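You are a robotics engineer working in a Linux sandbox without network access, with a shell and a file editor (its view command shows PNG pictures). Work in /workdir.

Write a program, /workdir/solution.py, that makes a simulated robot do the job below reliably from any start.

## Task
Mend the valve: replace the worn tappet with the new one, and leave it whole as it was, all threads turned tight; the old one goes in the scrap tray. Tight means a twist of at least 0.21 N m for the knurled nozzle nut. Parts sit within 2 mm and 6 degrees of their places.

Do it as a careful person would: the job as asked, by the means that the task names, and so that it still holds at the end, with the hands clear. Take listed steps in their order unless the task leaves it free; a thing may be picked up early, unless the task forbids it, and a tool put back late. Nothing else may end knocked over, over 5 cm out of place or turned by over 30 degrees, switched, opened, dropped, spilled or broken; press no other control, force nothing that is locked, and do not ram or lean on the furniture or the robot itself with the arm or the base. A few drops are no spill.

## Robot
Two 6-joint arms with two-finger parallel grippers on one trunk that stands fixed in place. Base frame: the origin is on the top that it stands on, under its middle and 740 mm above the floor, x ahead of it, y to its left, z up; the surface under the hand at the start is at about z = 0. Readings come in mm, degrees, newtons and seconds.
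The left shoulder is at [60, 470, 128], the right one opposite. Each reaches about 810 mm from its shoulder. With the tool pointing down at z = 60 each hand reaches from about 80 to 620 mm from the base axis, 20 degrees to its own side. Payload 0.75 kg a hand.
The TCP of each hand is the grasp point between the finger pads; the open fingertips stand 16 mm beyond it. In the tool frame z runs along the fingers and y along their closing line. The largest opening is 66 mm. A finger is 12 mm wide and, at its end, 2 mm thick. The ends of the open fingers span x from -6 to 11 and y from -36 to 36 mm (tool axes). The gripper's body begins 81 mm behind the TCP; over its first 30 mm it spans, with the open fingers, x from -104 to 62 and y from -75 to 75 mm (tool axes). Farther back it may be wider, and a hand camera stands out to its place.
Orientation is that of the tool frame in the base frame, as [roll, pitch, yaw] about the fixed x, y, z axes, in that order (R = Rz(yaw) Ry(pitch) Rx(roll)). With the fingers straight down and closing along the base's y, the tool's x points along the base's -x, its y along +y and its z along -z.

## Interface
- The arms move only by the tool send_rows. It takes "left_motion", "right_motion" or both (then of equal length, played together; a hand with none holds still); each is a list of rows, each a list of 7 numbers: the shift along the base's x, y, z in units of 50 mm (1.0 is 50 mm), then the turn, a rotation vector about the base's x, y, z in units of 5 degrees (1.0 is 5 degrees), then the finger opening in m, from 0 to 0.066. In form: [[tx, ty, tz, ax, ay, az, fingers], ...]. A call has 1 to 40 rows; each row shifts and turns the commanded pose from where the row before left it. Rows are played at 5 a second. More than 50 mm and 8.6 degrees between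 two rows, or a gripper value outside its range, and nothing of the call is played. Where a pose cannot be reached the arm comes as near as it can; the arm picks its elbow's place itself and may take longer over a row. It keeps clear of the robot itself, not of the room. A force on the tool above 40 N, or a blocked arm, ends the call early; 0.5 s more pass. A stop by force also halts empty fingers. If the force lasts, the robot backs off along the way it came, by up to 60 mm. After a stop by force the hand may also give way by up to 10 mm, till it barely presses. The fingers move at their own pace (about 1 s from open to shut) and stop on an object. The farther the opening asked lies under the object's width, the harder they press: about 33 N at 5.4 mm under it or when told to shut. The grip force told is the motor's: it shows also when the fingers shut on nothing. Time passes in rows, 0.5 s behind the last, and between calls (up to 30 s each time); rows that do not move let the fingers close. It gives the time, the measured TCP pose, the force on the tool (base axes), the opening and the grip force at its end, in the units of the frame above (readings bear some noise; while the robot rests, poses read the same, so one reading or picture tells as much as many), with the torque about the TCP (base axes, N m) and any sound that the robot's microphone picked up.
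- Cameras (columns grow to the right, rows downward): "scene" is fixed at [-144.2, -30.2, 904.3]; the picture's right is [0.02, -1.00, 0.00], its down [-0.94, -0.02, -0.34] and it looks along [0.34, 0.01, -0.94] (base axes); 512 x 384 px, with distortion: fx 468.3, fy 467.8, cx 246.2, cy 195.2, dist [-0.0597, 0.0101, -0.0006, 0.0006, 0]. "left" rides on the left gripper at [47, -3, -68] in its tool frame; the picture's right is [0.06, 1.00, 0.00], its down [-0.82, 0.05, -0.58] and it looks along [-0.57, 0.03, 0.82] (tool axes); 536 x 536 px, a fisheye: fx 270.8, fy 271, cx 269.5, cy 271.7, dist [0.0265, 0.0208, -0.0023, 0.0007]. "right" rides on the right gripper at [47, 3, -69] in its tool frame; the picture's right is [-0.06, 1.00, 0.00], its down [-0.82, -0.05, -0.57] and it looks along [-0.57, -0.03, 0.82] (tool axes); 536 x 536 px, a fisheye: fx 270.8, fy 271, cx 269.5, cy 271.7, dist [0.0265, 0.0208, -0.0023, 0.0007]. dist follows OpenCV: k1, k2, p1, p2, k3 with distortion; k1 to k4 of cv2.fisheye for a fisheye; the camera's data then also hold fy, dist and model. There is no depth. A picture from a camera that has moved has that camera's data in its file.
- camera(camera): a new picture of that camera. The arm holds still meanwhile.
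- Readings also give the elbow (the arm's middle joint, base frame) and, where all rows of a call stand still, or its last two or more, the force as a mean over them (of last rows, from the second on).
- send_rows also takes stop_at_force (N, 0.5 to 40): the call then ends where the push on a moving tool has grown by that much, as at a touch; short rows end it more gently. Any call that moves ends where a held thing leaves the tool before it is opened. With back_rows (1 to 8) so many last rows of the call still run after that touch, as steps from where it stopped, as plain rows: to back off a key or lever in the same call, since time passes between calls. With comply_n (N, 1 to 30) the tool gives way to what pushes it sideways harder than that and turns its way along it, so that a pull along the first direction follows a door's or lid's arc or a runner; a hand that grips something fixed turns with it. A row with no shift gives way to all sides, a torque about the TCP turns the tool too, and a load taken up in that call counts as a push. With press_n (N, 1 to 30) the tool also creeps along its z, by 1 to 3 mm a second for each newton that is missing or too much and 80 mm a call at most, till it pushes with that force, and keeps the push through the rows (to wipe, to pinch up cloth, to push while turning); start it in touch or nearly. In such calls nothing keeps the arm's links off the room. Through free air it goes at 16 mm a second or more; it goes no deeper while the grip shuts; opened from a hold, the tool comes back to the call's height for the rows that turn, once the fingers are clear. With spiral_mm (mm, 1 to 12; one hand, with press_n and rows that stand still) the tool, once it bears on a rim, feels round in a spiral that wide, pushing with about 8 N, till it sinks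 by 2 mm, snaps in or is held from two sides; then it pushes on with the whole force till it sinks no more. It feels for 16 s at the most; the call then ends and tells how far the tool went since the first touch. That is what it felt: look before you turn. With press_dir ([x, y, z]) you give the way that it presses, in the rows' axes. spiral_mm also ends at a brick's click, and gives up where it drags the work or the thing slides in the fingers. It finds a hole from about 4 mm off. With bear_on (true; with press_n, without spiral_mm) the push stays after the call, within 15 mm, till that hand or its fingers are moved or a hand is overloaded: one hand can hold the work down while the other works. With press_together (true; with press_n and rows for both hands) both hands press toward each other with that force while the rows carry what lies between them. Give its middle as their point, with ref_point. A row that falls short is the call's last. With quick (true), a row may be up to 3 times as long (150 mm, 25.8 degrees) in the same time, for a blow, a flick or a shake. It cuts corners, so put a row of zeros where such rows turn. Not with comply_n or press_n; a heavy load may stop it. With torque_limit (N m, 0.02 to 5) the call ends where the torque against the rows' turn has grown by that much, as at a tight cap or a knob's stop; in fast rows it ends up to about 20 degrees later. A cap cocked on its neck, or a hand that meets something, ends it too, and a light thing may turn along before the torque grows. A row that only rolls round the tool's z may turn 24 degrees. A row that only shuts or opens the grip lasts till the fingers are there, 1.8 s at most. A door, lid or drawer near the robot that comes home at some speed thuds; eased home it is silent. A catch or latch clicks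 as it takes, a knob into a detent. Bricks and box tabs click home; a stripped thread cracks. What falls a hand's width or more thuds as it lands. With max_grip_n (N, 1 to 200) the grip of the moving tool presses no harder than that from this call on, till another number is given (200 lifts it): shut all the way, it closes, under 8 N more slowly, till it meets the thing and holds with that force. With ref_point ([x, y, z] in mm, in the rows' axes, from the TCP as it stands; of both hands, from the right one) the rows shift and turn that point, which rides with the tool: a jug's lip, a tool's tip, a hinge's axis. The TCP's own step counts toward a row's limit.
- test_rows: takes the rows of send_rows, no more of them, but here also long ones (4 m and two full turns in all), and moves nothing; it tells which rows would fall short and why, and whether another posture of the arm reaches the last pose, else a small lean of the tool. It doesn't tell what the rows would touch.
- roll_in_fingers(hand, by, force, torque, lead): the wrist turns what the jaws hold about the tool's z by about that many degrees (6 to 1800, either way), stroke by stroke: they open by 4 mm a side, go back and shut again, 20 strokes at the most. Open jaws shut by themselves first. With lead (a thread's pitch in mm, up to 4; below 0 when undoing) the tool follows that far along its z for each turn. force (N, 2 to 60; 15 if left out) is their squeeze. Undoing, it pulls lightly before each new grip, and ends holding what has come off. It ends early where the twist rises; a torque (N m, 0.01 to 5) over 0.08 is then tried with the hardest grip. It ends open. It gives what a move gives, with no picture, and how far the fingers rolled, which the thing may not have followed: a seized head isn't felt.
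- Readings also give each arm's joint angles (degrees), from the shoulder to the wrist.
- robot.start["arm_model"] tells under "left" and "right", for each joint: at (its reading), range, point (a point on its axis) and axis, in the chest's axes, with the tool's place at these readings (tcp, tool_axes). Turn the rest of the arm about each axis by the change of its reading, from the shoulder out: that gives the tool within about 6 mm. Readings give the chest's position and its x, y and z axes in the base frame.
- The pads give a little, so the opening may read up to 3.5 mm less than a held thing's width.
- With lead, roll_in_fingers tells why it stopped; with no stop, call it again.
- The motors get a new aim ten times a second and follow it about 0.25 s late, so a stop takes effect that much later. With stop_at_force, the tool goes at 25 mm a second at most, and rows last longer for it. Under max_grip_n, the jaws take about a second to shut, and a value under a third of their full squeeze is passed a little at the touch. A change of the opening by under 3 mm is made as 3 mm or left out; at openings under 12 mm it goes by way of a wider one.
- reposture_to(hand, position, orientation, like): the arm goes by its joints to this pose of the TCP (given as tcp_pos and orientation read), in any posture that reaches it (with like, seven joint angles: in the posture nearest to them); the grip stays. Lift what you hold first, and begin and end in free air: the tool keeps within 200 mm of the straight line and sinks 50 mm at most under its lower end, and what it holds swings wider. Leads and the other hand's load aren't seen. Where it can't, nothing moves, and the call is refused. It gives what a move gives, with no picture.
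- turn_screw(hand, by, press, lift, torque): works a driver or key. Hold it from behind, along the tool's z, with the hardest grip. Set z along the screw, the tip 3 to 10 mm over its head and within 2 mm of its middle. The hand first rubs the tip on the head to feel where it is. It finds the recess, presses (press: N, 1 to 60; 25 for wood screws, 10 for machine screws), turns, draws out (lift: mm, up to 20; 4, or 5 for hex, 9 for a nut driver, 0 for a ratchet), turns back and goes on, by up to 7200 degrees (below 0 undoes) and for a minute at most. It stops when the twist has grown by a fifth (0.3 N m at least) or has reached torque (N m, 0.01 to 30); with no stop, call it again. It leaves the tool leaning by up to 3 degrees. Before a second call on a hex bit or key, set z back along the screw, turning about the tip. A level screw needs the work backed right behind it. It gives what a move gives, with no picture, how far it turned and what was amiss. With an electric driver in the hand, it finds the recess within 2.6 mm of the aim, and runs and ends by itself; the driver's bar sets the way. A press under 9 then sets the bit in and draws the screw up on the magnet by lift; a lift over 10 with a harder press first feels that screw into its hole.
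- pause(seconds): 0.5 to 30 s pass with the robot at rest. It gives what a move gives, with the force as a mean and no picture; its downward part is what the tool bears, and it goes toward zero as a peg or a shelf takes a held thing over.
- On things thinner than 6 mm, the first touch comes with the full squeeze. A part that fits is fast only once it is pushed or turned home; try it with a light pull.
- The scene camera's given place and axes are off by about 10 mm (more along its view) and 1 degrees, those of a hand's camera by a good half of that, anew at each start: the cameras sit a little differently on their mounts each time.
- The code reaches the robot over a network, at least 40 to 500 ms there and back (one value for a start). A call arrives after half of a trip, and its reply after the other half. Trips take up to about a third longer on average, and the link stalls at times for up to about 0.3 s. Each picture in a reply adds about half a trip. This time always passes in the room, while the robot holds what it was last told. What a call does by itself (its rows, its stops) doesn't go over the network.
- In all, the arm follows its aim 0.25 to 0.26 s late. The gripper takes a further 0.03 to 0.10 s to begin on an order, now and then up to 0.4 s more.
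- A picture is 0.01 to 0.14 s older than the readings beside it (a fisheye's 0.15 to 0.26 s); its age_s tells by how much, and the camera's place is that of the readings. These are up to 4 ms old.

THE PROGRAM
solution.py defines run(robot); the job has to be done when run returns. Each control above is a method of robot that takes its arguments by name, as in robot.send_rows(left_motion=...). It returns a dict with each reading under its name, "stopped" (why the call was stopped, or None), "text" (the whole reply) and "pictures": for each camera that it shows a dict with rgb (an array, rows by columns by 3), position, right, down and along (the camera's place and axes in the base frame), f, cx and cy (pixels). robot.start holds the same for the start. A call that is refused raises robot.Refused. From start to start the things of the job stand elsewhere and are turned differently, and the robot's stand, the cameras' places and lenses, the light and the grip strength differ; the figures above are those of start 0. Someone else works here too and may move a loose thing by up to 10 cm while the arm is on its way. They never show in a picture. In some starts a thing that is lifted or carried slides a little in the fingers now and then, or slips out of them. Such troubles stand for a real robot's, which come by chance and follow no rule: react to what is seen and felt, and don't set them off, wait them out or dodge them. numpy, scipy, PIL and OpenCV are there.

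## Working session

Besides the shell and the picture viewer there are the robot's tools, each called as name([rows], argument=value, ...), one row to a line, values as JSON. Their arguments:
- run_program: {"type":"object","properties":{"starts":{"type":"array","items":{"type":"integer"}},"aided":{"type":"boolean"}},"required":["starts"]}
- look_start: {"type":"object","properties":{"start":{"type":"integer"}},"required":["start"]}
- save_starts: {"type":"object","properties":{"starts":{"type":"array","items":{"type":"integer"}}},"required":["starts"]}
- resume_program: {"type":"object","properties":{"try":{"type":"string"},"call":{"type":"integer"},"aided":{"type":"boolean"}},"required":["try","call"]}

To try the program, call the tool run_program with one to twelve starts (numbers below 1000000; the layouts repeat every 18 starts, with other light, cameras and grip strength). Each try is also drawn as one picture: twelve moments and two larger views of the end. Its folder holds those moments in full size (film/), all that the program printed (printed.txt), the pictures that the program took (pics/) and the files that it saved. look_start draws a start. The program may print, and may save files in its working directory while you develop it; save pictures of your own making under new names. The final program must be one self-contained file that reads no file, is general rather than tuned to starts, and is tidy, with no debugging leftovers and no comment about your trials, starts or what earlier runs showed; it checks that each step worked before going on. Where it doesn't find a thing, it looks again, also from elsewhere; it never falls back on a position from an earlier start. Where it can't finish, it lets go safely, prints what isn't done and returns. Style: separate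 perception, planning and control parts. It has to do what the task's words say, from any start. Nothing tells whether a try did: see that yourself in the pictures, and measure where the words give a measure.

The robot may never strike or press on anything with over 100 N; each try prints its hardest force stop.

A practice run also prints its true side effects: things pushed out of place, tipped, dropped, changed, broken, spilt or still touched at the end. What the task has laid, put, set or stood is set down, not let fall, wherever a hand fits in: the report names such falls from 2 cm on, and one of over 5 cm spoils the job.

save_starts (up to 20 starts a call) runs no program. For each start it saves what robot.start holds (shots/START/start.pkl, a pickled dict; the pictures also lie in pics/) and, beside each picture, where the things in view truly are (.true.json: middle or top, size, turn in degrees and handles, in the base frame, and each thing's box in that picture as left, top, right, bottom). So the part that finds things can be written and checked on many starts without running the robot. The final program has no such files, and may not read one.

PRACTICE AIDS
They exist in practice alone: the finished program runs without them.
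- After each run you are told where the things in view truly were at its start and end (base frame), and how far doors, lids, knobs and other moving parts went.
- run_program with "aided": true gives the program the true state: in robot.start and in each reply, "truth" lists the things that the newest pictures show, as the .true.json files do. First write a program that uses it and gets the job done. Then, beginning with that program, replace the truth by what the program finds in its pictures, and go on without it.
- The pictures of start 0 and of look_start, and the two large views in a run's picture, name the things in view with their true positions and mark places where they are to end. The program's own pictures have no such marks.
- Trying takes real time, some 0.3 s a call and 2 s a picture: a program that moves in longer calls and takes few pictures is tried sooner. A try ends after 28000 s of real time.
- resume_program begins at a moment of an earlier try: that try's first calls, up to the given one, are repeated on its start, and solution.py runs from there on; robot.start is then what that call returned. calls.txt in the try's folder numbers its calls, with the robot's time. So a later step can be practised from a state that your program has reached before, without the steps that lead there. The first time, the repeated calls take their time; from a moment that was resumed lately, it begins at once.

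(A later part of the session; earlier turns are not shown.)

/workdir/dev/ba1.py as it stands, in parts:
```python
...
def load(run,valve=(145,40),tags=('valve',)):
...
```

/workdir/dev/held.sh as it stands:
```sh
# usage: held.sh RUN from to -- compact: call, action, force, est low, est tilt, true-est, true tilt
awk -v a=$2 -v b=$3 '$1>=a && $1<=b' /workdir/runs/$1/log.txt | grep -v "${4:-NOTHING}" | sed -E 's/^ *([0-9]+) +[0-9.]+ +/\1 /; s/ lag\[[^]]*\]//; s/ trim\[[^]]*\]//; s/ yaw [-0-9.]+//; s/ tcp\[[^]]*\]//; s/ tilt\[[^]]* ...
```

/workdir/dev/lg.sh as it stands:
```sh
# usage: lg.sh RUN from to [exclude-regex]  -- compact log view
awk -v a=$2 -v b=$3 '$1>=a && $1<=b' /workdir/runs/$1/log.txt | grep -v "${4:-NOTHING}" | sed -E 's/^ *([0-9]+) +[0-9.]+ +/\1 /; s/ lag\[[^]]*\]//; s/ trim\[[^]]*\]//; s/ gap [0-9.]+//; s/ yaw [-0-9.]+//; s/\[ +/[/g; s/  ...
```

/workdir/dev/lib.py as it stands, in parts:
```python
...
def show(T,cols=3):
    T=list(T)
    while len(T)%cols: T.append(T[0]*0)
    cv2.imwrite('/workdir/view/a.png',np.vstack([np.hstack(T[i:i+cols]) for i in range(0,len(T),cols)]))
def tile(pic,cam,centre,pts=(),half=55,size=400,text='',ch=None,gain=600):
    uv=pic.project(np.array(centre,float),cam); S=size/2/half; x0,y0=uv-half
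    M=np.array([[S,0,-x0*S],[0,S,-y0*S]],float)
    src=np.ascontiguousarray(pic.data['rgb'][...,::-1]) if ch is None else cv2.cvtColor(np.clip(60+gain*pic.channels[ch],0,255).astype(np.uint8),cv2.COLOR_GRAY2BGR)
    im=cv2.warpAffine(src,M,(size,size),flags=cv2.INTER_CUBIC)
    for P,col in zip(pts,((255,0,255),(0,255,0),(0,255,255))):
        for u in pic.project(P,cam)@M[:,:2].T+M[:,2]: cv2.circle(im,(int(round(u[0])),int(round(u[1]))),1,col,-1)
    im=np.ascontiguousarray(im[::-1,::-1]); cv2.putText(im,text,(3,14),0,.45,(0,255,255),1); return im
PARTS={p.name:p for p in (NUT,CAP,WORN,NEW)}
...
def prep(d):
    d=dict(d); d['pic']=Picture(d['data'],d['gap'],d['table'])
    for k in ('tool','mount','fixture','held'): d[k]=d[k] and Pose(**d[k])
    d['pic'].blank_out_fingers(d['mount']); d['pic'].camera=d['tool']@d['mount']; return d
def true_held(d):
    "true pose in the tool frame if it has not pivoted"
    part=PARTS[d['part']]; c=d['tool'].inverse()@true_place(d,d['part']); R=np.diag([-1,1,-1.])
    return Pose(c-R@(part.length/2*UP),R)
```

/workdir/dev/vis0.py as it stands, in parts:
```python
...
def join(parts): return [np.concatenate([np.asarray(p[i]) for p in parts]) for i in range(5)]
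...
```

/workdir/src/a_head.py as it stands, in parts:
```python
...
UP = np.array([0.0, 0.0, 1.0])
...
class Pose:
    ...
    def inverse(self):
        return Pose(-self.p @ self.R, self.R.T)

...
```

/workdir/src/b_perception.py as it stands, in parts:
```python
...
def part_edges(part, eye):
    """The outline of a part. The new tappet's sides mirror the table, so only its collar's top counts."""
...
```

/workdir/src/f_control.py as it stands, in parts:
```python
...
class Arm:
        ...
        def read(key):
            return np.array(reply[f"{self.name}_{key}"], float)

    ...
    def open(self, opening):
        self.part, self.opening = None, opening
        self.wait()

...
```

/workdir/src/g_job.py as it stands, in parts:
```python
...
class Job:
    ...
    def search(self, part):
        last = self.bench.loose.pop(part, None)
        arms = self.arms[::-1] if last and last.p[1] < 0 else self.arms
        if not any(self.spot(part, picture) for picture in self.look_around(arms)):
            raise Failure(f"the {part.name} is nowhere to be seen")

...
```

```bash
cd /workdir && N=$(grep "fetch" runs/030_start28/log.txt | head -1 | awk '{print $1}'); echo $N; W=170 sh dev/lg.sh 030_start28 $N 400 "step" | head -70
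```

```text
160
160 look #14 [0.0 0.0 0.0 0.0 0.0 0.] 0 0.0 r F[-1.0 -4.6 -2.1] T0.01 tcp[120.7 -220.3 163.] tilt[-0.1 -0.4] az30
160 fetch new tappet
160 pick left new tappet
160 rest right
161 move 1 [-1.9 0.9 0.7 -0.0 0.1 0.] r F[3.4 2.7 1.8] T0.01 tcp[201.9 -301.0 259.3] tilt[0.1 0.] az-0
163 !! EXTRA {'every row is in reach': ''}
163 reaches True
164 move 1 [1.0 0.3 1.1 -0.3 -0.2 -0.3] l F[0.1 -2.2 2.3] T0.05 tcp[195.3 68.9 164.9] tilt[-0.2 0.3] az-120
165 look #15 [-0.78 1.55 -0.58 -0.83 -0.45 0.19] 62 0.86 l F[0.1 -2.2 2.3] T0.05 tcp[195.3 67.4 164.3] tilt[-0.2 -0.1] az-120
165 fit new tappet [1.3 0.1 0.0 -0.0 0.0 -0.] 33 0.92
165 spot new tappet True [198.6 71.0 0.] (array([198. 72. 24.]) 0)
166 move 1 [-1.0 -0.3 1.8 -0.5 0.1 0.] l F[0.6 -0.8 2.7] T0.02 tcp[198.6 69.6 79.2] tilt[0.1 0.5] az-120
166 settle 0 [-1.0 -0.3 1.8 -0.5 0.1 0.] l F[0.6 -0.8 2.7] T0.02 tcp[198.6 69.6 79.2] tilt[0.1 0.5] az-120
167 look #16 [-0.1 0.09 0.85 -0.15 -1.6 0.08] 44 0.94 l F[0.6 -0.8 2.7] T0.02 tcp[197.9 68.1 78.9] tilt[0.1 0.4] az-120
167 fit new tappet [-0.7 0.2 0.1 -0.0 0.0 -0.] 23 0.64
167 fit new tappet [-1.4 -0.6 0.1 -0.0 0.0 -0.] 23 0.64
167 fit new tappet [-5.4 1.9 0.1 0.0 -0.0 -0.] 15 0.45
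167 fit new tappet [-5.5 5.1 -0.0 -0.0 -0.0 -0.] 15 0.45
167 fit new tappet [2.6 7.2 -0.2 -0.0 0.0 0.] 6 0.18
167 spot new tappet False
167 search new tappet
168 move 1 [-1.3 -2.4 0.1 -0.3 0.2 -0.1] l F[2.3 -6.0 4.4] T-0.01 tcp[149.2 132.0 289.9] tilt[0.2 0.3] az0
169 look #17 [0.11 0.94 -2.14 -0.28 0.01 -0.1] 112 0.92 l F[2.3 -6.0 4.4] T-0.01 tcp[149.7 132.1 289.2] tilt[0.2 0.2] az0
169 fit new tappet [0.4 0.2 0.0 -0.0 -0.0 -0.] 36 1.0
169 spot new tappet True [197.6 71.1 0.] (array([198. 72. 24.]) 0)
169 pick left new tappet
171 !! EXTRA {'every row is in reach': ''}
171 reaches True
172 move 1 [0.7 -0.4 1.7 -0.2 -0.2 -0.1] l F[1.1 -1.2 2.5] T-0.03 tcp[196.0 69.7 164.3] tilt[-0.2 0.2] az-120
173 look #18 [-1.25 1.3 -0.5 -0.61 -0.46 0.11] 61 0.85 l F[1.1 -1.2 2.5] T-0.03 tcp[195.5 68.5 164.] tilt[-0.2 -0.] az-120
173 fit new tappet [1.0 0.1 0.1 -0.0 0.0 -0.] 32 0.89
173 spot new tappet True [198.7 71.1 0.] (array([198. 72. 24.]) 0)
174 move 1 [-1.2 -1.8 1.9 -0.2 0.2 -0.1] l F[-0.6 -0.8 3.8] T0.05 tcp[198.9 71.2 79.1] tilt[0.2 0.2] az-120
174 settle 0 [-1.2 -1.8 1.9 -0.2 0.2 -0.1] l F[-0.6 -0.8 3.8] T0.05 tcp[198.9 71.2 79.1] tilt[0.2 0.2] az-120
175 look #19 [-0.13 0.53 0.84 -0.17 -1.37 0.1] 41 0.89 l F[-0.6 -0.8 3.8] T0.05 tcp[198.5 69.2 78.9] tilt[0.2 0.1] az-120
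175 fit new tappet [-0.5 -0.1 0.0 -0.0 0.0 -0.] 23 0.64
175 fit new tappet [-1.1 0.1 0.0 -0.0 0.0 -0.] 23 0.64
175 fit new tappet [-5.4 1.3 0.1 0.0 -0.0 -0.] 16 0.48
175 fit new tappet [1.0 4.0 -0.1 0.0 0.0 -0.] 8 0.35
175 fit new tappet [-4.1 5.1 -0.1 -0.0 -0.0 -0.] 12 0.36
175 spot new tappet False
175 search new tappet
176 move 1 [0.5 -2.8 1.4 -0.4 0.1 -0.2] l F[1.2 -2.9 -0.2] T-0.01 tcp[147.5 132.5 288.6] tilt[0.1 0.4] az0
177 look #20 [0.64 1.13 -1.77 -0.34 0.04 -0.11] 113 0.93 l F[1.2 -2.9 -0.2] T-0.01 tcp[147.6 132.5 288.3] tilt[0.1 0.4] az0
177 fit new tappet [0.1 0.3 0.0 -0.0 -0.0 -0.] 33 0.92
177 spot new tappet True [197.3 71.1 0.] (array([198. 72. 24.]) 0)
177 pick left new tappet
179 !! EXTRA {'every row is in reach': ''}
179 reaches True
180 move 1 [0.8 -0.5 1.4 -0.4 -0.3 -0.3] l F[-0.1 -0.4 3.2] T0.0 tcp[195.5 69.8 164.6] tilt[-0.3 0.4] az-120
181 look #21 [-1.08 1.2 -0.22 -0.41 -0.45 0.17] 61 0.86 l F[-0.1 -0.4 3.2] T0.0 tcp[194.9 68.4 164.3] tilt[-0.2 0.1] az-120
181 fit new tappet [1.2 -0.1 0.0 -0.0 0.0 -0.] 33 0.92
181 spot new tappet True [198.5 71.0 0.] (array([198. 72. 24.]) 0)
182 move 1 [-1.3 -1.8 0.6 -0.3 0.2 0.] l F[0.6 -1.1 2.2] T-0.03 tcp[198.8 71.1 80.4] tilt[0.2 0.3] az-120
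182 settle 0 [-1.3 -1.8 0.6 -0.3 0.2 0.] l F[0.6 -1.1 2.2] T-0.03 tcp[198.8 71.1 80.4] tilt[0.2 0.3] az-120
183 look #22 [0.18 0.15 0.63 -0.13 -1.37 0.09] 44 0.94 l F[0.6 -1.1 2.2] T-0.03 tcp[197.9 69.4 80.5] tilt[0.2 0.2] az-120
183 fit new tappet [-0.7 0.4 0.1 -0.0 0.0 -0.] 24 0.67
183 fit new tappet [-1.4 0.5 0.1 -0.0 0.0 -0.] 24 0.67
183 fit new tappet [-4.1 3.2 0.0 -0.0 -0.0 -0.] 14 0.42
183 fit new tappet [4.4 6.2 -0.2 -0.0 -0.0 -0.] 5 0.15
183 fit new tappet [0.7 4.1 -0.1 0.0 0.0 -0.] 10 0.4
183 spot new tappet False
183 search new tappet
184 move 1 [-1.3 -1.4 0.8 -0.3 0.0 -0.3] l F[1.8 -4.4 0.4] T0.01 tcp[149.3 131.0 289.2] tilt[0.0 0.3] az0
185 look #23 [0.19 0.59 -1.58 -0.26 0.05 -0.03] 110 0.9 l F[1.8 -4.4 0.4] T0.01 tcp[149.8 131.4 288.9] tilt[0.1 0.2] az0
185 fit new tappet [0.3 -0.5 0.0 -0.0 -0.0 -0.] 36 1.0
185 spot new tappet True [197.5 71.3 0.] (array([198. 72. 24.]) 0)
185 pick left new tappet
187 !! EXTRA {'every row is in reach': ''}
187 reaches True
```

```bash
cd /workdir && for r in 030_start29 030_start30 030_start22 028_start0; do echo == $r; grep -n -B7 -A4 "left the tool\|has left the fingers" runs/$r/log.txt | head -16 | cut -d: -f2- | sed -E 's/^[0-9]+-//; s/ lag\[[^]]*\]//; s/ trim\[[^]]*\]//; s/  +/ /g' | cut -c1-210; cat runs/$r/printed.txt | head -5; done
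```

```text
== 030_start29
 82 161.8 step l F[0.4, -4.6, -1.8] T-0.03 gap 31.7 tcp[144.5 42.7 144.3] tilt[ 0.2 -3.2] az80 | nut low[144.4 40.4 119.4] tilt 3.9 true-est[-0.4 0.7 -0.3] truetilt 4 yaw 116.0
 83 163.0 step l F[-0.7, 7.0, -2.4] T0.02 gap 31.7 tcp[145.2 41. 148.8] tilt[-0.5 0.9] az80 | nut low[144.9 40.5 123.8] tilt 0.6 true-est[-0. 0.6 -0.8] truetilt 1 yaw 116.0
 84 164.1 step l F[1.1, -6.7, 0.1] T-0.04 gap 31.7 tcp[145. 40.6 154.1] tilt[-0.3 0.2] az81 | nut low[144.7 39.8 129.1] tilt 0.6 true-est[ 0.2 1.1 -0.1] truetilt 1 yaw 117.0
 84 164.1 slide -1.1 7 [ 0.3 0.2 -1.1 0.5 -0.4 -0.9] l F[1.1, -6.7, 0.1] T-0.04 gap 31.7 tcp[145. 40.6 154.1] tilt[-0.3 0.2] az81 | nut low[144.7 39.8 129.1] tilt 0.6 true-est[ 0.2 1.1 -0.1] truetilt 1 yaw 117.
 85 164.1 fit nut [-0.2 0.1 -0. -0.1 -0. 0. ] 48 0.92
 85 164.1 look #2 [-0.23 0.25 0.43 -0.2 0.02 0.05] 90 0.92 l F[1.1, -6.7, 0.1] T-0.04 gap 31.7 tcp[145.5 41.7 154.1] tilt[-0.4 0.2] az81 | nut low[145. 41.1 129.1] tilt 0.8 true-est[-0.2 -0.2 -0.1] truetilt 1 y
 85 164.1 park left
 86 170.5 !! STOPPED stopped in row 21 (left hand): the held thing left the tool; the commanded pose is now the measured one
 86 170.5 !! EXTRA {'stopped in row 21 (left hand)': 'the held thing left the tool; the commanded pose is now the measured one'}
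 86 170.5 raises Setback('the nut has left the fingers')
 87 172.5 move 1 [ 0.7 2.4 -6.3 0.8 -0.3 0.4] l F[-0.2, 0.2, -3.5] T-0.04 gap 0.0 tcp[ 47. 104.7 136.5] tilt[ 0.3 -0.9] az15
 89 176.2 move 1 [-0.5 2.7 -4.4 1.1 -0.2 0.4] l F[-0.5, -1.0, -4.7] T0.0 gap 66.1 tcp[ 47.4 101.9 189.4] tilt[-0.3 -1.1] az14
 91 181.5 move 1 [-0.1 0. 0.1 -0.1 -0.3 -0.1] l F[-1.1, 6.0, -4.3] T-0.02 gap 66.1 tcp[158.4 130.4 289.9] tilt[-0.3 0.1] az0
 92 181.5 look #3 [ 0.23 1.32 -3.36 -0.33 0.14 -0.08] 108 0.89 l F[-1.1, 6.0, -4.3] T-0.02 gap 66.1 tcp[158.7 130.3 288.8] tilt[-0.3 0.2] az0
SETBACK the nut has left the fingers
== 030_start30
 85 131.7 step l F[0.6, -1.4, -3.4] T0.02 gap 31.2 tcp[144.6 41.1 141.1] tilt[ 0.1 -2.2] az81 | nut low[144.8 41.2 118.5] tilt 0.9 true-est[ 0.2 -0.4 -0.5] truetilt 1 yaw 119.0
 86 132.5 step l F[0.8, -5.2, -0.6] T0.05 gap 31.2 tcp[144.9 39. 146.9] tilt[ 0.4 -3.5] az81 | nut low[145.3 38.6 124.3] tilt 2.3 true-est[ 0.9 -0.1 -0.3] truetilt 2 yaw 119.0
 87 133.2 step l F[0.8, -4.3, -3.0] T0.0 gap 31.2 tcp[144.7 40.4 150.5] tilt[ 0.4 -3.5] az81 | nut low[145. 40. 127.9] tilt 2.3 true-est[ 0.1 0.4 -0.9] truetilt 2 yaw 119.0
 87 133.2 slide 0.1 5 [-0. -0. 0.1 2.2 0.6 -0.7] l F[0.8, -4.3, -3.0] T0.0 gap 31.2 tcp[144.7 40.4 150.5] tilt[ 0.4 -3.5] az81 | nut low[145. 40. 127.9] tilt 2.3 true-est[ 0.1 0.4 -0.9] truetilt 2 yaw 119.0
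 88 133.2 fit nut [-1.5 -0.1 0.3 -0. -0.3 -0. ] 46 0.92
 88 133.2 look #2 [-0.37 -0.02 -0.37 -0.25 -0.08 0.01] 86 0.88 l F[0.8, -4.3, -3.0] T0.0 gap 31.2 tcp[145.2 39.5 150.7] tilt[ 0.5 -3.6] az81 | nut low[145.9 40.6 127.8] tilt 2.1 true-est[-0.7 -0.1 -0.8] truetil
 88 133.2 park left
 89 140.6 !! STOPPED stopped in row 33 (left hand): the held thing left the tool; the commanded pose is now the measured one
 89 140.6 !! EXTRA {'stopped in row 33 (left hand)': 'the held thing left the tool; the commanded pose is now the measured one'}
 89 140.6 raises Setback('the nut has left the fingers')
 90 142.2 move 1 [ 0.3 3.9 -6.3 1.1 -0. -0.2] l F[0.8, 0.7, -3.6] T0.01 gap 0.0 tcp[ 44. 104.2 138.5] tilt[-0.8 0.1] az-75
 92 145.1 move 1 [-0.7 2.9 -6.4 1.3 -0.2 -0.2] l F[0.2, -0.8, -4.2] T0.0 gap 65.6 tcp[ 45.4 101. 191.4] tilt[-0.2 -1.3] az-75
 94 149.7 move 1 [-1.2 -1.7 0.4 -0.1 0.3 0.2] l F[-0.3, -2.5, -1.1] T-0.02 gap 65.6 tcp[156.1 131.6 289.6] tilt[0.3 0.1] az-0
 95 149.7 look #3 [ 0.14 1.53 -3.51 -0.39 -0.09 0.05] 114 0.93 l F[-0.3, -2.5, -1.1] T-0.02 gap 65.6 tcp[155.9 130.9 289. ] tilt[0.3 0.1] az-0
SETBACK the nut has left the fingers
== 030_start22
 83 129.5 step l F[0.8, -4.8, -0.8] T-0.01 gap 31.9 tcp[145.2 41.7 144.3] tilt[ 0.4 -3.8] az75 | nut low[145.4 39.8 120.5] tilt 4.3 true-est[-0.3 -1.9 -0.5] truetilt 4 yaw 108.0
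 84 130.2 step l F[-1.2, 7.8, -2.1] T0.02 gap 31.9 tcp[143.8 41.4 148.3] tilt[-0.8 0.8] az79 | nut low[143.4 41.4 124.5] tilt 0.9 true-est[-0.6 -1.4 -0.5] truetilt 1 yaw 111.0
 85 131.0 step l F[1.1, -3.1, -1.5] T0.02 gap 31.9 tcp[145.9 40.6 151. ] tilt[-0.3 0.3] az80 | nut low[145.8 40.5 127.2] tilt 0.4 true-est[-0.9 -1.5 -0.2] truetilt 0 yaw 112.0
 85 131.0 slide 0.8 6 [-0.8 -0.5 0.8 0.2 -0.4 0.4] l F[1.1, -3.1, -1.5] T0.02 gap 31.9 tcp[145.9 40.6 151. ] tilt[-0.3 0.3] az80 | nut low[145.8 40.5 127.2] tilt 0.4 true-est[-0.9 -1.5 -0.2] truetilt 0 yaw 112.
 86 131.0 fit nut [ 0. 0.1 0.6 0. -0.2 -0. ] 50 1.0
 86 131.0 look #2 [-0.07 0.03 -0.63 0.04 0.07 0.01] 89 0.88 l F[1.1, -3.1, -1.5] T0.02 gap 31.9 tcp[145.5 39.9 151.3] tilt[-0.3 0.2] az80 | nut low[145.2 39.8 126.9] tilt 0.4 true-est[-0.3 -0.8 0.1] truetilt 0 
 86 131.0 park left
 87 133.3 !! STOPPED stopped in row 5 (left hand): the held thing left the tool; the commanded pose is now the measured one
 87 133.3 !! EXTRA {'stopped in row 5 (left hand)': 'the held thing left the tool; the commanded pose is now the measured one'}
 87 133.3 raises Setback('the nut has left the fingers')
 88 134.9 move 1 [-0.7 1.1 -6.1 0.8 0.3 0.6] l F[-3.1, 7.7, -4.3] T-0.01 gap 0.0 tcp[149. 48.9 252. ] tilt[ 0.2 -1. ] az66
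 90 137.6 move 1 [-0.4 0.8 -6.1 0.9 0.2 -0. ] l F[-1.9, 8.4, -4.4] T0.0 gap 65.9 tcp[149.5 47.8 258.6] tilt[ 0.2 -0.9] az66
 92 142.2 move 1 [-0.6 1.8 0.4 0. -0.2 -0.1] l F[0.3, -0.2, 0.4] T0.03 gap 65.9 tcp[154.4 131.9 289.6] tilt[-0.2 -0. ] az0
 93 142.2 look #3 [ 1.18 1.06 -3.61 -0.45 0.07 -0.38] 98 0.8 l F[0.3, -0.2, 0.4] T0.03 gap 65.9 tcp[154.4 132. 289.1] tilt[-0.2 -0. ] az0
SETBACK the nut has left the fingers
== 028_start0
 79 141.9 slide False 5 [ 0. -0.3 0.7 0.8 0. 0.5] l F[0.9, -2.9, -3.3] T0.02 gap 32.0 tcp[143.9 39.7 121. ] tilt[0.4 0.3] az80 | nut low[144. 39.5 98.6] tilt 1.4 true-est[1.2 1.8 0.4] truetilt 2 yaw 111.0
 80 142.9 step l F[0.0, 0.3, 1.9] T-0.02 gap 32.0 tcp[144.1 39. 118.5] tilt[0.4 0.3] az80 | nut low[144.2 38.8 96.1] tilt 1.4 true-est[ 0.9 1.5 -0.1] truetilt 2 yaw 111.0
 81 143.8 step l F[-0.6, 4.7, -0.7] T0.01 gap 32.0 tcp[144.3 38.9 113.3] tilt[0.3 1. ] az80 | nut low[144.3 39. 90.8] tilt 2.1 true-est[0.8 1.5 0.2] truetilt 2 yaw 111.0
 81 143.8 slide True 2 [-0.4 0.5 -0.5 -0. -0.1 0.2] l F[-0.6, 4.7, -0.7] T0.01 gap 32.0 tcp[144.3 38.9 113.3] tilt[0.3 1. ] az80 | nut low[144.3 39. 90.8] tilt 2.1 true-est[0.8 1.5 0.2] truetilt 2 yaw 111.0
 83 147.3 roll -165 l F[0.0, 3.0, 0.0] T-0.02 gap 42.8 tcp[144.8 38.3 113. ] tilt[0.3 0.9] az-85
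 85 149.1 settle 2 [-0. -0.3 0.2 -1.5 0.4 -1. ] l F[0.8, 1.6, 0.6] T0.04 gap 42.8 tcp[145. 40.3 113.1] tilt[0.4 1.5] az-84
 86 150.7 grasp True l F[-1.2, 2.2, -0.6] T0.0 gap 30.9 tcp[144.7 40.2 113.2] tilt[0.5 1.5] az-84 | nut low[145. 40. 90.3] tilt 0.6 true-est[ 0.2 0. -0.3] truetilt 0 yaw 111.0 [-0.8 0. 22.9]
 87 153.7 !! STOPPED stopped in row 10 (left hand): the held thing left the tool; the commanded pose is now the measured one
 87 153.7 !! EXTRA {'stopped in row 10 (left hand)': 'the held thing left the tool; the commanded pose is now the measured one'}
 87 153.7 raises Dropped('the nut has left the fingers')
 ([193.0, 190.0, 24.0], 0), 'cap': ([145.0, 40.0, 109.0], 0), 'nut': ([145.0, 40.0, 104.0], 0)}
Not done: the nut has left the fingers.
```

```bash
cd /workdir && for f in t24 t25 t26 t27; do echo "# $f"; cat dev/$f.py; done; ls -la dev/*.pkl; nproc
```

```text
# t24
exec(open('/workdir/dev/lib.py').read())
import os
D=[]
for run in sorted(os.listdir('runs')):
    if run[:3] not in sys.argv[1:] : continue
    for i,d in enumerate(pickle.load(open(f'runs/{run}/looks.pkl','rb'))):
        if d['part'] and d['V'] is not None and np.linalg.norm((d['tool']['p']-d['fixture']['p'])[:2])<15: d['run']=run; d['i']=i; D.append(d)
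pickle.dump(D,open('dev/held.pkl','wb')); print(len(D),{n:sum(d['part']==n for d in D) for n in PARTS})
# t25
exec(open('/workdir/dev/lib.py').read())
D=pickle.load(open('dev/held.pkl','rb')); name=sys.argv[1]; part=PARTS[name]
seen={}; S=[]
for d in D:
    if d['part']!=name: continue
    k=seen[d['run']]=seen.get(d['run'],0)+1
    if k>3: continue
    d=prep(d)
    if abs(d['truth'][name]['tilt']-(180-d['tool'].tilt))>1.2: continue
    S.append(d)
print(len(S),'true held',np.mean([true_held(d).p for d in S],0),np.std([true_held(d).p for d in S],0),'est-true',np.mean([d['held'].p-true_held(d).p for d in S],0),np.std([d['held'].p-true_held(d).p for d in S],0))
def arc(r,z,a,b,ch,out=1,ax=0):
    def f(eye):
        E=arc_edge(r,z,azimuth_of(eye)+np.array([a,b]),8,ch,ax); E.outward[:,:2]*=out; return E
    return f
def both(*a,**k):
    f=arc(*a,**k); g=arc(a[0],a[1],-a[2],-a[3],*a[4:],**k); return lambda e:f(e)+g(e)
G={'nut':dict(far=arc(16.4,28,150,210,'blue'),farside=both(16.4,28,90,130,'blue'),bottom=arc(16.4,0,-35,35,'blue'),botside=both(16.4,0,45,65,'blue'),side=lambda e:cylinder_edges((16.4,0,28),e,'blue')[-18:],
    hnear=arc(5.8,28,-40,40,'blue',-1),hside=both(5.8,28,65,100,'blue',-1),hfar=arc(5.8,26.5,140,220,'blue',-1)),
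 'cap':dict(farside=both(10.4,14,85,125,'gold'),bottom=arc(10.4,0,-35,35,'gold'),botside=both(10.4,0,45,65,'gold'),rim=arc(10.4,13,-35,35,'gold'),rimside=both(10.4,13,45,65,'gold'),border=arc(5.25,20.8,-40,40,'gold',-1),tip=arc(.8,30,150,210,'dark')),
 'new tappet':dict(far=both(7.4,38,125,150,'warm'),side=both(7.4,38,70,110,'warm'),near=arc(7.4,38,-40,40,'warm')),
 'worn tappet':dict(far=both(7.4,38,125,150,'warm'),side=both(7.4,38,85,110,'warm'),low=arc(7.4,28,-40,40,'warm'))}[name]
for g,f in G.items():
    R=[]
    for d in S:
        P=true_held(d); P.p[1]=0; c=P.inverse()@d['mount']; E=f(c.p); uv,n=image_edges(d['pic'],c,E); ok=d['pic'].shows(uv)
        o,fall=strongest_fall(d['pic'].channels[E.channels[0]],uv,n,6); ok&=fall>LEAST_CONTRAST[E.channels[0]]
        dz=((d['pic'].project(E.points+UP,c)-uv)*n).sum(1); dr=((d['pic'].project(E.points+unit(E.points*[1,1,0]),c)-uv)*n).sum(1)
        R.append((np.median(o[ok]) if ok.sum()>2 else np.nan,ok.mean(),np.median(fall),dz.mean(),dr.mean()))
    R=np.array(R); print(f'{g:8s} off {np.nanmean(R[:,0]):.2f} sd {np.nanstd(R[:,0]):.2f} found {R[:,1].mean():.2f} fall {R[:,2].mean():.2f} px/dz {R[:,3].mean():.2f} px/dr {R[:,4].mean():.2f}')
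# t26
exec(open('/workdir/dev/lib.py').read())
import os
D=[]
for run in sorted(os.listdir('runs')):
    if run[:3] not in sys.argv[1:] : continue
    for i,d in enumerate(pickle.load(open(f'runs/{run}/looks.pkl','rb'))):
        if not d['part'] and d['V'] is not None and np.linalg.norm((d['tool']['p']-d['fixture']['p'])[:2])<15 and d['tool']['p'][2]<180:
            on=[n for n in ('nut','cap','worn tappet','new tappet') if n in d['truth'] and np.linalg.norm(np.subtract(d['truth'][n]['centre'],d['V'])[:2])<3]
            d['run']=run; d['i']=i; d['top']=on[0] if on else None; D.append(d)
pickle.dump(D,open('dev/onvalve.pkl','wb')); print(len(D),{n:sum(d['top']==n for d in D) for n in [*PARTS,None]})
# t27
exec(open('/workdir/dev/lib.py').read())
D=pickle.load(open('dev/onvalve.pkl','rb')); R={}
for d in D:
    if d['top'] not in ('nut','cap','worn tappet'): continue
    part=PARTS[d['top']]
    if abs(d['truth'][part.name]['centre'][2]-part.seat-part.length/2)>.6: continue
    d=prep(d); pic=d['pic']
    if part is NUT: pic.blank_out_part(NUT,Pose(d['fixture'].p+84*UP),pic.camera)
    f=fit_tool(pic,d['tool'],d['mount'],d['fixture'],False,6); tool=d['tool'].nudged(f.change)
    pic=prep(D[0]|{k:(vars(v) if isinstance(v,Pose) else v) for k,v in d.items()})['pic']; cam=tool@d['mount']; az=azimuth_of(-tool.R[:,0])
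    P=Pose(d['fixture'].p+part.seat*UP)
    _,g=fit_part(part,P,[pic],[cam],(4,4,.01,.01,.01,.01)); _,h=fit_part(part,P,[pic],[cam],(4,4,4,.01,.01,.01))
    R.setdefault((part.name,int(round(az/30)*30),int(tool.p[2]>160)),[]).append([*(turn(-az*UP)@g.change[:3])[:2],*(turn(-az*UP)@h.change[:3]),g.support,f.matched])
for k in sorted(R): print(k,len(R[k]),np.mean(R[k],0),np.std(R[k],0)[:5])
-rw-r--r-- 1 agent agent      3647 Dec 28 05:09 dev/fing.pkl
-rw-r--r-- 1 agent agent 134811361 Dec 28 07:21 dev/held.pkl
-rw-r--r-- 1 agent agent 100225629 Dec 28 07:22 dev/onvalve.pkl
-rw-r--r-- 1 agent agent 117559691 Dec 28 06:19 dev/poses.pkl
2
```

```bash
cd /workdir && for p in nut cap "new tappet" "worn tappet"; do python3 dev/t25.py "$p"; done; python3 dev/t27.py
```

```text
32 true held [ 0.11  0.16 23.5 ] [0.91 0.29 0.93] est-true [-0.37 -0.02 -0.53] [0.32 0.28 0.45]
far      off 2.16 sd 1.11 found 1.00 fall 0.24 px/dz 2.14 px/dr 2.21
farside  off 1.44 sd 0.85 found 0.47 fall 0.15 px/dz 1.46 px/dr 2.90
bottom   off -1.39 sd 0.80 found 0.99 fall 0.23 px/dz -0.79 px/dr 2.73
botside  off -0.29 sd 0.54 found 0.98 fall 0.26 px/dz -0.30 px/dr 2.74
side     off 1.16 sd 0.51 found 0.07 fall 0.08 px/dz -0.00 px/dr 3.09
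hnear    off 0.04 sd 1.37 found 0.92 fall 0.13 px/dz 1.80 px/dr -3.15
hside    off -0.90 sd 0.54 found 0.59 fall 0.09 px/dz 0.01 px/dr -3.44
hfar     off -5.67 sd 0.46 found 0.07 fall 0.03 px/dz -1.96 px/dr -2.62
36 true held [ 1.57 -0.02 20.51] [0.96 0.37 1.08] est-true [ 0.12 -0.05 -1.23] [0.41 0.36 0.66]
farside  off 0.59 sd 0.90 found 0.15 fall 0.12 px/dz 0.82 px/dr 2.87
bottom   off -1.29 sd 0.86 found 0.71 fall 0.08 px/dz -0.94 px/dr 2.67
botside  off -0.42 sd 1.41 found 0.61 fall 0.09 px/dz -0.47 px/dr 2.73
rim      off 0.24 sd 1.88 found 0.91 fall 0.16 px/dz -1.23 px/dr 2.98
rimside  off -0.04 sd 1.05 found 0.23 fall 0.15 px/dz -0.62 px/dr 3.07
border   off 3.30 sd 1.23 found 0.87 fall 0.13 px/dz 1.56 px/dr -3.02
tip      off 2.56 sd 1.56 found 0.99 fall 0.47 px/dz 2.13 px/dr 2.88
28 true held [ 1.17 -0.16 46.15] [0.85 0.35 0.86] est-true [ 0.24  0.1  -0.33] [0.67 0.33 1.17]
far      off -0.44 sd 1.15 found 0.78 fall 0.05 px/dz 1.44 px/dr 2.60
side     off nan sd nan found 0.00 fall 0.02 px/dz 0.29 px/dr 3.03
near     off -0.36 sd 1.48 found 0.96 fall 0.06 px/dz -1.34 px/dr 2.93
13 true held [ 2.56 -0.13 48.14] [0.74 0.43 1.4 ] est-true [-0.89  0.09  0.91] [0.41 0.49 0.36]
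far      off -0.73 sd 0.45 found 0.70 fall 0.17 px/dz 1.30 px/dr 2.58
side     off nan sd nan found 0.00 fall 0.12 px/dz 0.48 px/dr 2.92
low      off -1.26 sd 0.77 found 0.80 fall 0.07 px/dz -0.96 px/dr 2.65
('cap', 0, 0) 23 [ -0.06   0.21  -1.51   0.32   3.26   0.52 103.22] [0.38 0.6  0.37 0.62 0.49]
('cap', 0, 1) 8 [ -0.     0.1   -1.22   0.21   3.84   0.64 110.  ] [0.49 0.39 0.33 0.43 0.84]
('nut', -90, 0) 16 [ 0.4  -0.01  0.1  -0.03  0.59  0.8  86.5 ] [0.17 0.07 0.15 0.05 0.29]
('nut', 0, 0) 5 [ 0.22  0.22 -0.36  0.13  1.22  0.79 91.8 ] [0.37 0.37 0.33 0.31 0.2 ]
('nut', 30, 0) 13 [ 0.2   0.12 -0.24  0.06  0.86  0.73 96.77] [0.51 0.2  0.34 0.18 0.33]
('nut', 90, 0) 16 [ 0.27  0.04 -0.01  0.03  0.63  0.82 94.75] [0.2  0.03 0.11 0.03 0.29]
('worn tappet', 0, 0) 13 [  0.15  -0.19   0.08  -0.2    0.22   0.63 101.85] [0.29 0.21 0.55 0.22 1.14]
('worn tappet', 0, 1) 6 [  0.26  -0.23   0.31  -0.24  -0.14   0.75 110.5 ] [0.76 0.17 0.84 0.18 1.42]/workdir/dev/t25.py:30: RuntimeWarning: Mean of empty slice
  R=np.array(R); print(f'{g:8s} off {np.nanmean(R[:,0]):.2f} sd {np.nanstd(R[:,0]):.2f} found {R[:,1].mean():.2f} fall {R[:,2].mean():.2f} px/dz {R[:,3].mean():.2f} px/dr {R[:,4].mean():.2f}')
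numpy/lib/_nanfunctions_impl.py:2015: RuntimeWarning: Degrees of freedom <= 0 for slice.
  var = nanvar(a, axis=axis, dtype=dtype, out=out, ddof=ddof,
/workdir/dev/t25.py:30: RuntimeWarning: Mean of empty slice
  R=np.array(R); print(f'{g:8s} off {np.nanmean(R[:,0]):.2f} sd {np.nanstd(R[:,0]):.2f} found {R[:,1].mean():.2f} fall {R[:,2].mean():.2f} px/dz {R[:,3].mean():.2f} px/dr {R[:,4].mean():.2f}')
numpy/lib/_nanfunctions_impl.py:2015: RuntimeWarning: Degrees of freedom <= 0 for slice.
  var = nanvar(a, axis=axis, dtype=dtype, out=out, ddof=ddof,
```

```bash
cd /workdir && cat > dev/t29.py <<'E'
exec(open('/workdir/dev/lib.py').read())
D=pickle.load(open('dev/held.pkl','rb')); T=[]
for name,half in (('cap',52),('nut',75)):
    S=[d for d in D if d['part']==name]; part=PARTS[name]
    for d in S[::len(S)//4][:4]:
        d=prep(d); P=true_held(d); P.p[1]=0; c=P.inverse()@d['mount']
        T.append(tile(d['pic'],c,12*UP,[part_edges(part,c.p).points],half,330,d['run']))
show(T,4)
E
python3 dev/t29.py
```

```text
(no output)
```

View /workdir/view/a.png

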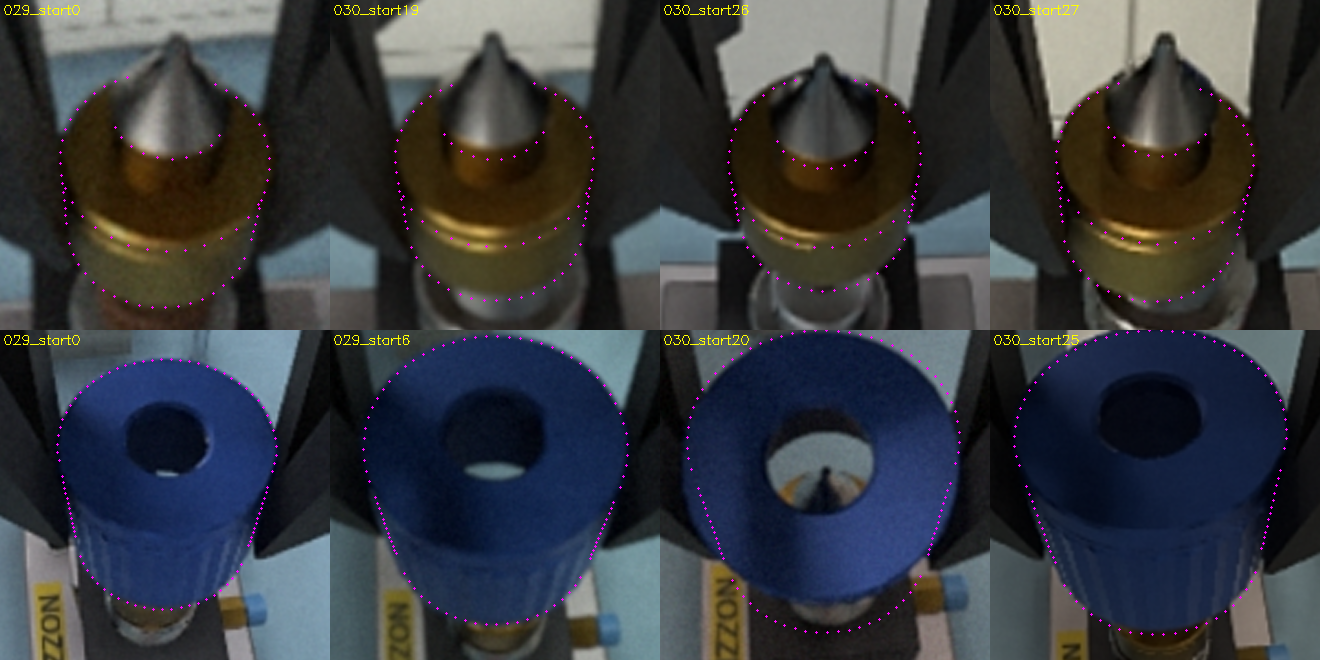

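```bash
cd /workdir && cat > dev/puton.py <<'E'
import sys,glob,re
for f in sorted(glob.glob('/workdir/runs/*/log.txt')):
    r=f.split('/')[3]
    if r[:3] not in sys.argv[1:]: continue
    L=open(f).read().split('\n'); out=[]; on=False
    for l in L:
        w=l.split()
        if len(w)<3: continue
        if w[2]=='put_on': on=True; out.append('|'); ind=l.index('put_on')
        elif on and l.index(w[2],11)<=ind and w[2]!='!!': on=False
        elif on and w[2]=='settle':
            m=re.search(r'\| (\w+).*true-est\[([^\]]*)\] truetilt (\d+)',l); az=re.search(r'az(-?\d+)',l)
            if m: last=(m[1],[float(x) for x in m[2].split()],m[3],int(az[1]))
        elif on and w[2]=='slide':
            m=re.search(r'low\[([^\]]*)\]',l)
            if m: out.append(f'{float(m[1].split()[2]):.0f}')
            if out[-2]=='|': out[-1]=f'{last[0]} d{last[1]}'.replace(' ','',0)
    print(r[:3]+r[9:],' '.join(out))
E
python3 dev/puton.py 029 030 | cut -c1-260
```

```text
0290 | new d[-0.1, 1.2, 1.8] 65 | cap d[0.4, 0.4, -0.7] 96 | nut d[0.7, -0.4, 0.2] 90
02917 | new d[1.5, -0.8, -3.0] 81 100 66 | cap d[0.4, -0.3, -0.6] 96 | nut d[-0.9, -0.9, -1.2] 94 112 89
0293 | new d[-0.5, 1.2, 0.9] 66 | cap d[-1.1, 0.5, 0.0] 95 | nut d[0.4, -1.1, -0.2] 91
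0296 | new d[0.0, -0.3, -1.3] 67 | cap d[-0.4, 0.1, -1.5] 96 | nut d[-1.3, -0.4, -0.8] 91
03019 | new d[0.3, -0.1, 0.6] 77 99 76 98 76 99 77 99 65 | cap d[-0.5, -0.4, -0.7] 95 | nut d[-0.9, -0.4, 0.2] 90
03020 | new d[1.0, 0.4, 0.0] 74 99 65 | cap d[-0.0, 0.6, -1.2] 96 | nut d[0.3, -1.4, -0.2] 107 111 106 113 102 112 100 113 96 113 98 113 99 113 96 113 107 112 97 114
03022 
03023 | new d[-0.5, 0.5, -0.4] 66 | cap d[0.2, 0.0, -2.1] 98 110 98 109 97 107 96 | nut d[0.3, -0.2, -1.3] 90
03025 | new d[0.0, 0.0, 0.2] 72 97 74 98 75 98 67 | cap d[-0.6, 0.4, 0.1] 95 | nut d[-0.7, -1.1, -0.0] 90
03026 | new d[-0.4, 0.4, -1.0] 72 98 66 | cap d[0.5, 0.2, -1.5] 97 109 96 | nut d[0.0, -0.4, -0.2] 91
03027 | new d[-0.7, 0.0, -0.7] 66 | cap d[-0.4, -0.2, -1.6] 97 109 97 108 107 110 98 107 107 107 98 107 108 108 99 108 108 108 108 108
03028 
03029 
03030 
03031 | new d[-0.4, 0.8, -0.6] 75 98 67 | cap d[-0.5, 0.6, -1.1] 96 | nut d[0.6, -0.8, -0.7] 90
03032 | new d[0.2, 0.6, -2.7] 72 97 96 98 96 98 67 | cap d[0.0, -0.1, -2.4] 97 107 97 109 97 107 97 110 107 107 107 108 107 109 107 108 107 108 107 110
```

```bash
cd /workdir && N=$(grep "put_on" runs/030_start19/log.txt | head -1 | awk '{print $1}'); W=175 sh dev/lg.sh 030_start19 $N $((N+27)) "fit" | sed -E 's/new tappet //; s/ T[-0-9.]+//'
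```

```text
171 look #17 [-1.36 0.05 0.69 0.01 -0.57 0.1] 50 1.0 l F[-1.0 -0.1 -3.8] tcp[78.1 142.9 69.8] tilt[-0.3 0.1] az60 | low[76.7 141.0 23.8] tilt 0.4 true-est[0.
171 put_on left -60 94.0 94.0 66 7
172 move 1 [0.0 -1.3 1.1 -0.1 -0.3 0.2] l F[-0.1 -1.0 3.5] tcp[96.2 39.1 152.9] tilt[-0.4 0.3] az-60 | low[94.8 41.4 106.9] tilt 0.3 true-est[0.1 -0.3 0.1] t
173 look #18 [-0.56 0.25 1.03 -0.31 -0.17 0.14] 101 0.96 l F[-0.1 -1.0 3.5] tcp[96.2 39.1 152.9] tilt[-0.4 0.3] az-60 | low[94.7 41.1 106.4] tilt 0.8 true-es
174 settle 1 [0.5 0.4 0.6 -1.1 -0.6 0.1] l F[-0.6 -1.5 2.8] tcp[96.0 37.1 143.8] tilt[-0.4 0.8] az-60 | low[94.5 39.6 97.4] tilt 1.2 true-est[0.3 -0.1 0.6] t
174 slide 0.6 0 [0.5 0.4 0.6 -1.1 -0.6 0.1] l F[-0.6 -1.5 2.8] tcp[96.0 37.1 143.8] tilt[-0.4 0.8] az-60 | low[94.5 39.6 97.4] tilt 1.2 true-est[0.3 -0.1 0.6
175 look #19 [-0.41 0.64 0.86 -0.12 -0.19 0.15] 101 0.97 l F[-0.6 -1.5 2.8] tcp[96.3 36.9 144.1] tilt[-0.4 0.9] az-60 | low[94.8 39.6 97.4] tilt 1.6 true-est
175 settle 0 [0.2 0.4 0.6 -1.4 -0.7 0.1] l F[-0.6 -1.5 2.8] tcp[96.3 36.9 144.1] tilt[-0.4 0.9] az-60 | low[94.8 39.6 97.4] tilt 1.6 true-est[-0.1 -0.0 0.6] 
176 step l F[-0.3 3.2 -0.4] tcp[96.0 37.7 137.9] tilt[-0.5 1.6] az-60 | low[94.5 41.0 91.3] tilt 2.3 true-est[0.2 -0.1 0.8] truetilt 2
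177 step l F[0.3 2.0 1.0] tcp[96.3 36.7 133.4] tilt[-0.5 2.] az-60 | low[94.9 40.3 86.8] tilt 2.6 true-est[-0.2 -0.2 0.2] truetilt 2
178 step l F[-0.8 1.7 2.0] tcp[96.2 36.3 128.1] tilt[-0.6 2.5] az-60 | low[94.7 40.3 81.6] tilt 3.2 true-est[-0.0 0.0 0.5] truetilt 3
179 step l F[0.3 1.5 4.4] tcp[96.4 36.4 125.] tilt[-0.6 2.8] az-61 | low[94.8 40.7 78.4] tilt 3.5 true-est[-0.1 -0.3 0.6] truetilt 4
180 step l F[0.5 3.9 7.0] tcp[96.3 36.2 123.5] tilt[-0.6 3.] az-60 | low[94.7 40.6 77.] tilt 3.6 true-est[-0.0 -0.1 1.] truetilt 4
181 step l F[-1.0 7.9 9.2] tcp[96.3 36.2 123.2] tilt[-0.6 3.] az-61 | low[94.7 40.6 76.7] tilt 3.6 true-est[-0.0 -0.1 1.3] truetilt 4
182 step l F[0.2 6.7 11.1] tcp[96.3 36.2 123.2] tilt[-0.7 3.1] az-60 | low[94.6 40.7 76.7] tilt 3.7 true-est[-0.0 -0.2 1.3] truetilt 4
182 slide 13.2 7 [0.4 -0.7 -13.2 -3.6 -0.9 0.2] l F[0.2 6.7 11.1] tcp[96.3 36.2 123.2] tilt[-0.7 3.1] az-60 | low[94.6 40.7 76.7] tilt 3.7 true-est[-0.0 -0.2
183 step l F[-0.1 -4.2 -2.3] tcp[96.5 36.5 125.1] tilt[-0.4 2.9] az-60 | low[95.1 40.8 78.5] tilt 3.4 true-est[-0.4 -0.3 0.5] truetilt 4
184 step l F[0.3 -7.1 -0.3] tcp[96.3 36.2 129.6] tilt[-0.4 2.3] az-60 | low[94.9 40.1 83.] tilt 2.9 true-est[-0.2 0.1 1.1] truetilt 3
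185 step l F[0.9 -5.6 -2.7] tcp[96.3 36.3 131.4] tilt[-0.4 2.1] az-61 | low[94.9 40.0 84.8] tilt 2.7 true-est[-0.2 0.1 0.2] truetilt 3
186 step l F[0.5 -3.9 -3.0] tcp[96.3 36.5 132.4] tilt[-0.4 2.] az-61 | low[95.0 40.1 85.8] tilt 2.6 true-est[-0.2 -0.0 0.2] truetilt 3
187 step l F[0.6 -8.3 -0.5] tcp[96.5 36.6 137.7] tilt[-0.3 1.3] az-60 | low[95.2 39.6 91.1] tilt 1.9 true-est[-0.4 0.2 1.] truetilt 2
188 step l F[-0.7 -5.6 -1.7] tcp[96.3 38.1 141.4] tilt[-0.2 1.1] az-60 | low[95.0 40.9 94.8] tilt 1.7 true-est[-0.2 -0.3 0.2] truetilt 2
189 step l F[0.7 -9.3 0.3] tcp[96.2 38.3 145.4] tilt[-0.2 0.7] az-59 | low[94.9 40.8 98.7] tilt 1.3 true-est[-0.1 -0.3 1.3] truetilt 2
189 slide -0.7 7 [0.1 -0.8 -0.7 -1.2 -0.5 -0.5] l F[0.7 -9.3 0.3] tcp[96.2 38.3 145.4] tilt[-0.2 0.7] az-59 | low[94.9 40.8 98.7] tilt 1.3 true-est[-0.1 -0.3
190 look #20 [-0.76 0.14 -0.21 -0.05 -0.23 -0.05] 102 0.98 l F[0.7 -9.3 0.3] tcp[96.5 38.3 146.2] tilt[-0.2 0.7] az-59 | low[95.2 40.7 99.5] tilt 1.3 true-es
192 settle 2 [0.0 -0.0 1.0 -1.3 -0.5 -0.2] l F[-0.4 -5.4 -1.7] tcp[96.2 37.7 143.7] tilt[-0.2 0.7] az-60 | low[95.0 40.0 97.] tilt 1.3 true-est[-0.2 0.5 1.] 
193 step l F[0.3 2.3 0.5] tcp[96.2 38.0 139.4] tilt[-0.2 1.3] az-60 | low[95.0 40.8 92.7] tilt 1.9 true-est[-0.2 -0.1 0.3] truetilt 2
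194 step l F[-0.8 0.8 1.2] tcp[96.7 37.1 135.3] tilt[-0.1 1.5] az-60 | low[95.6 40.1 88.7] tilt 2.1 true-est[0.3 -0.2 1.4] truetilt 2
195 step l F[-0.7 2.8 0.5] tcp[95.9 36.9 131.5] tilt[-0.3 2.] az-59 | low[94.6 40.3 84.8] tilt 2.7 true-est[0.2 -0.3 0.2] truetilt 3
196 step l F[-0.1 3.3 0.8] tcp[96.5 36.7 126.8] tilt[-0.4 2.5] az-60 | low[95.1 40.5 80.2] tilt 3.2 true-est[-0.4 -0.2 0.9] truetilt 3
197 step l F[-0.1 1.8 8.4] tcp[96.3 36.4 123.3] tilt[-0.5 2.8] az-60 | low[94.8 40.5 76.7] tilt 3.5 true-est[-0.1 -0.1 0.3] truetilt 4
198 step l F[-0.6 10.0 9.1] tcp[96.2 36.4 123.] tilt[-0.5 2.8] az-60 | low[94.7 40.5 76.4] tilt 3.5 true-est[-0.0 -0.1 0.6] truetilt 4
```

```bash
cd /workdir && cat > dev/t30.py <<'E'
exec(open('/workdir/dev/lib.py').read())
D=pickle.load(open('dev/onvalve.pkl','rb')); T=[]
print({n:sum(d['top']==n for d in D) for n in [*PARTS,None]})
S=[d for d in D if d['top']=='new tappet']
for d in S[:8]:
    d=prep(d); T.append(tile(d['pic'],d['pic'].camera,d['fixture'].p+100*UP,[],50,300,d['run']+f" {d['tool'].p[2]:.0f}"))
H=pickle.load(open('dev/held.pkl','rb'))
for d in [d for d in H if d['part']=='worn tappet'][:2]+[d for d in D if d['top']=='worn tappet'][:2]:
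    d=prep(d); T.append(tile(d['pic'],d['pic'].camera,d['fixture'].p+100*UP,[],50,300,d['run']+f" {d['tool'].p[2]:.0f}"))
show(T,4)
E
python3 dev/t30.py
```

```text
{'nut': 54, 'cap': 31, 'worn tappet': 19, 'new tappet': 12, None: 0}
```

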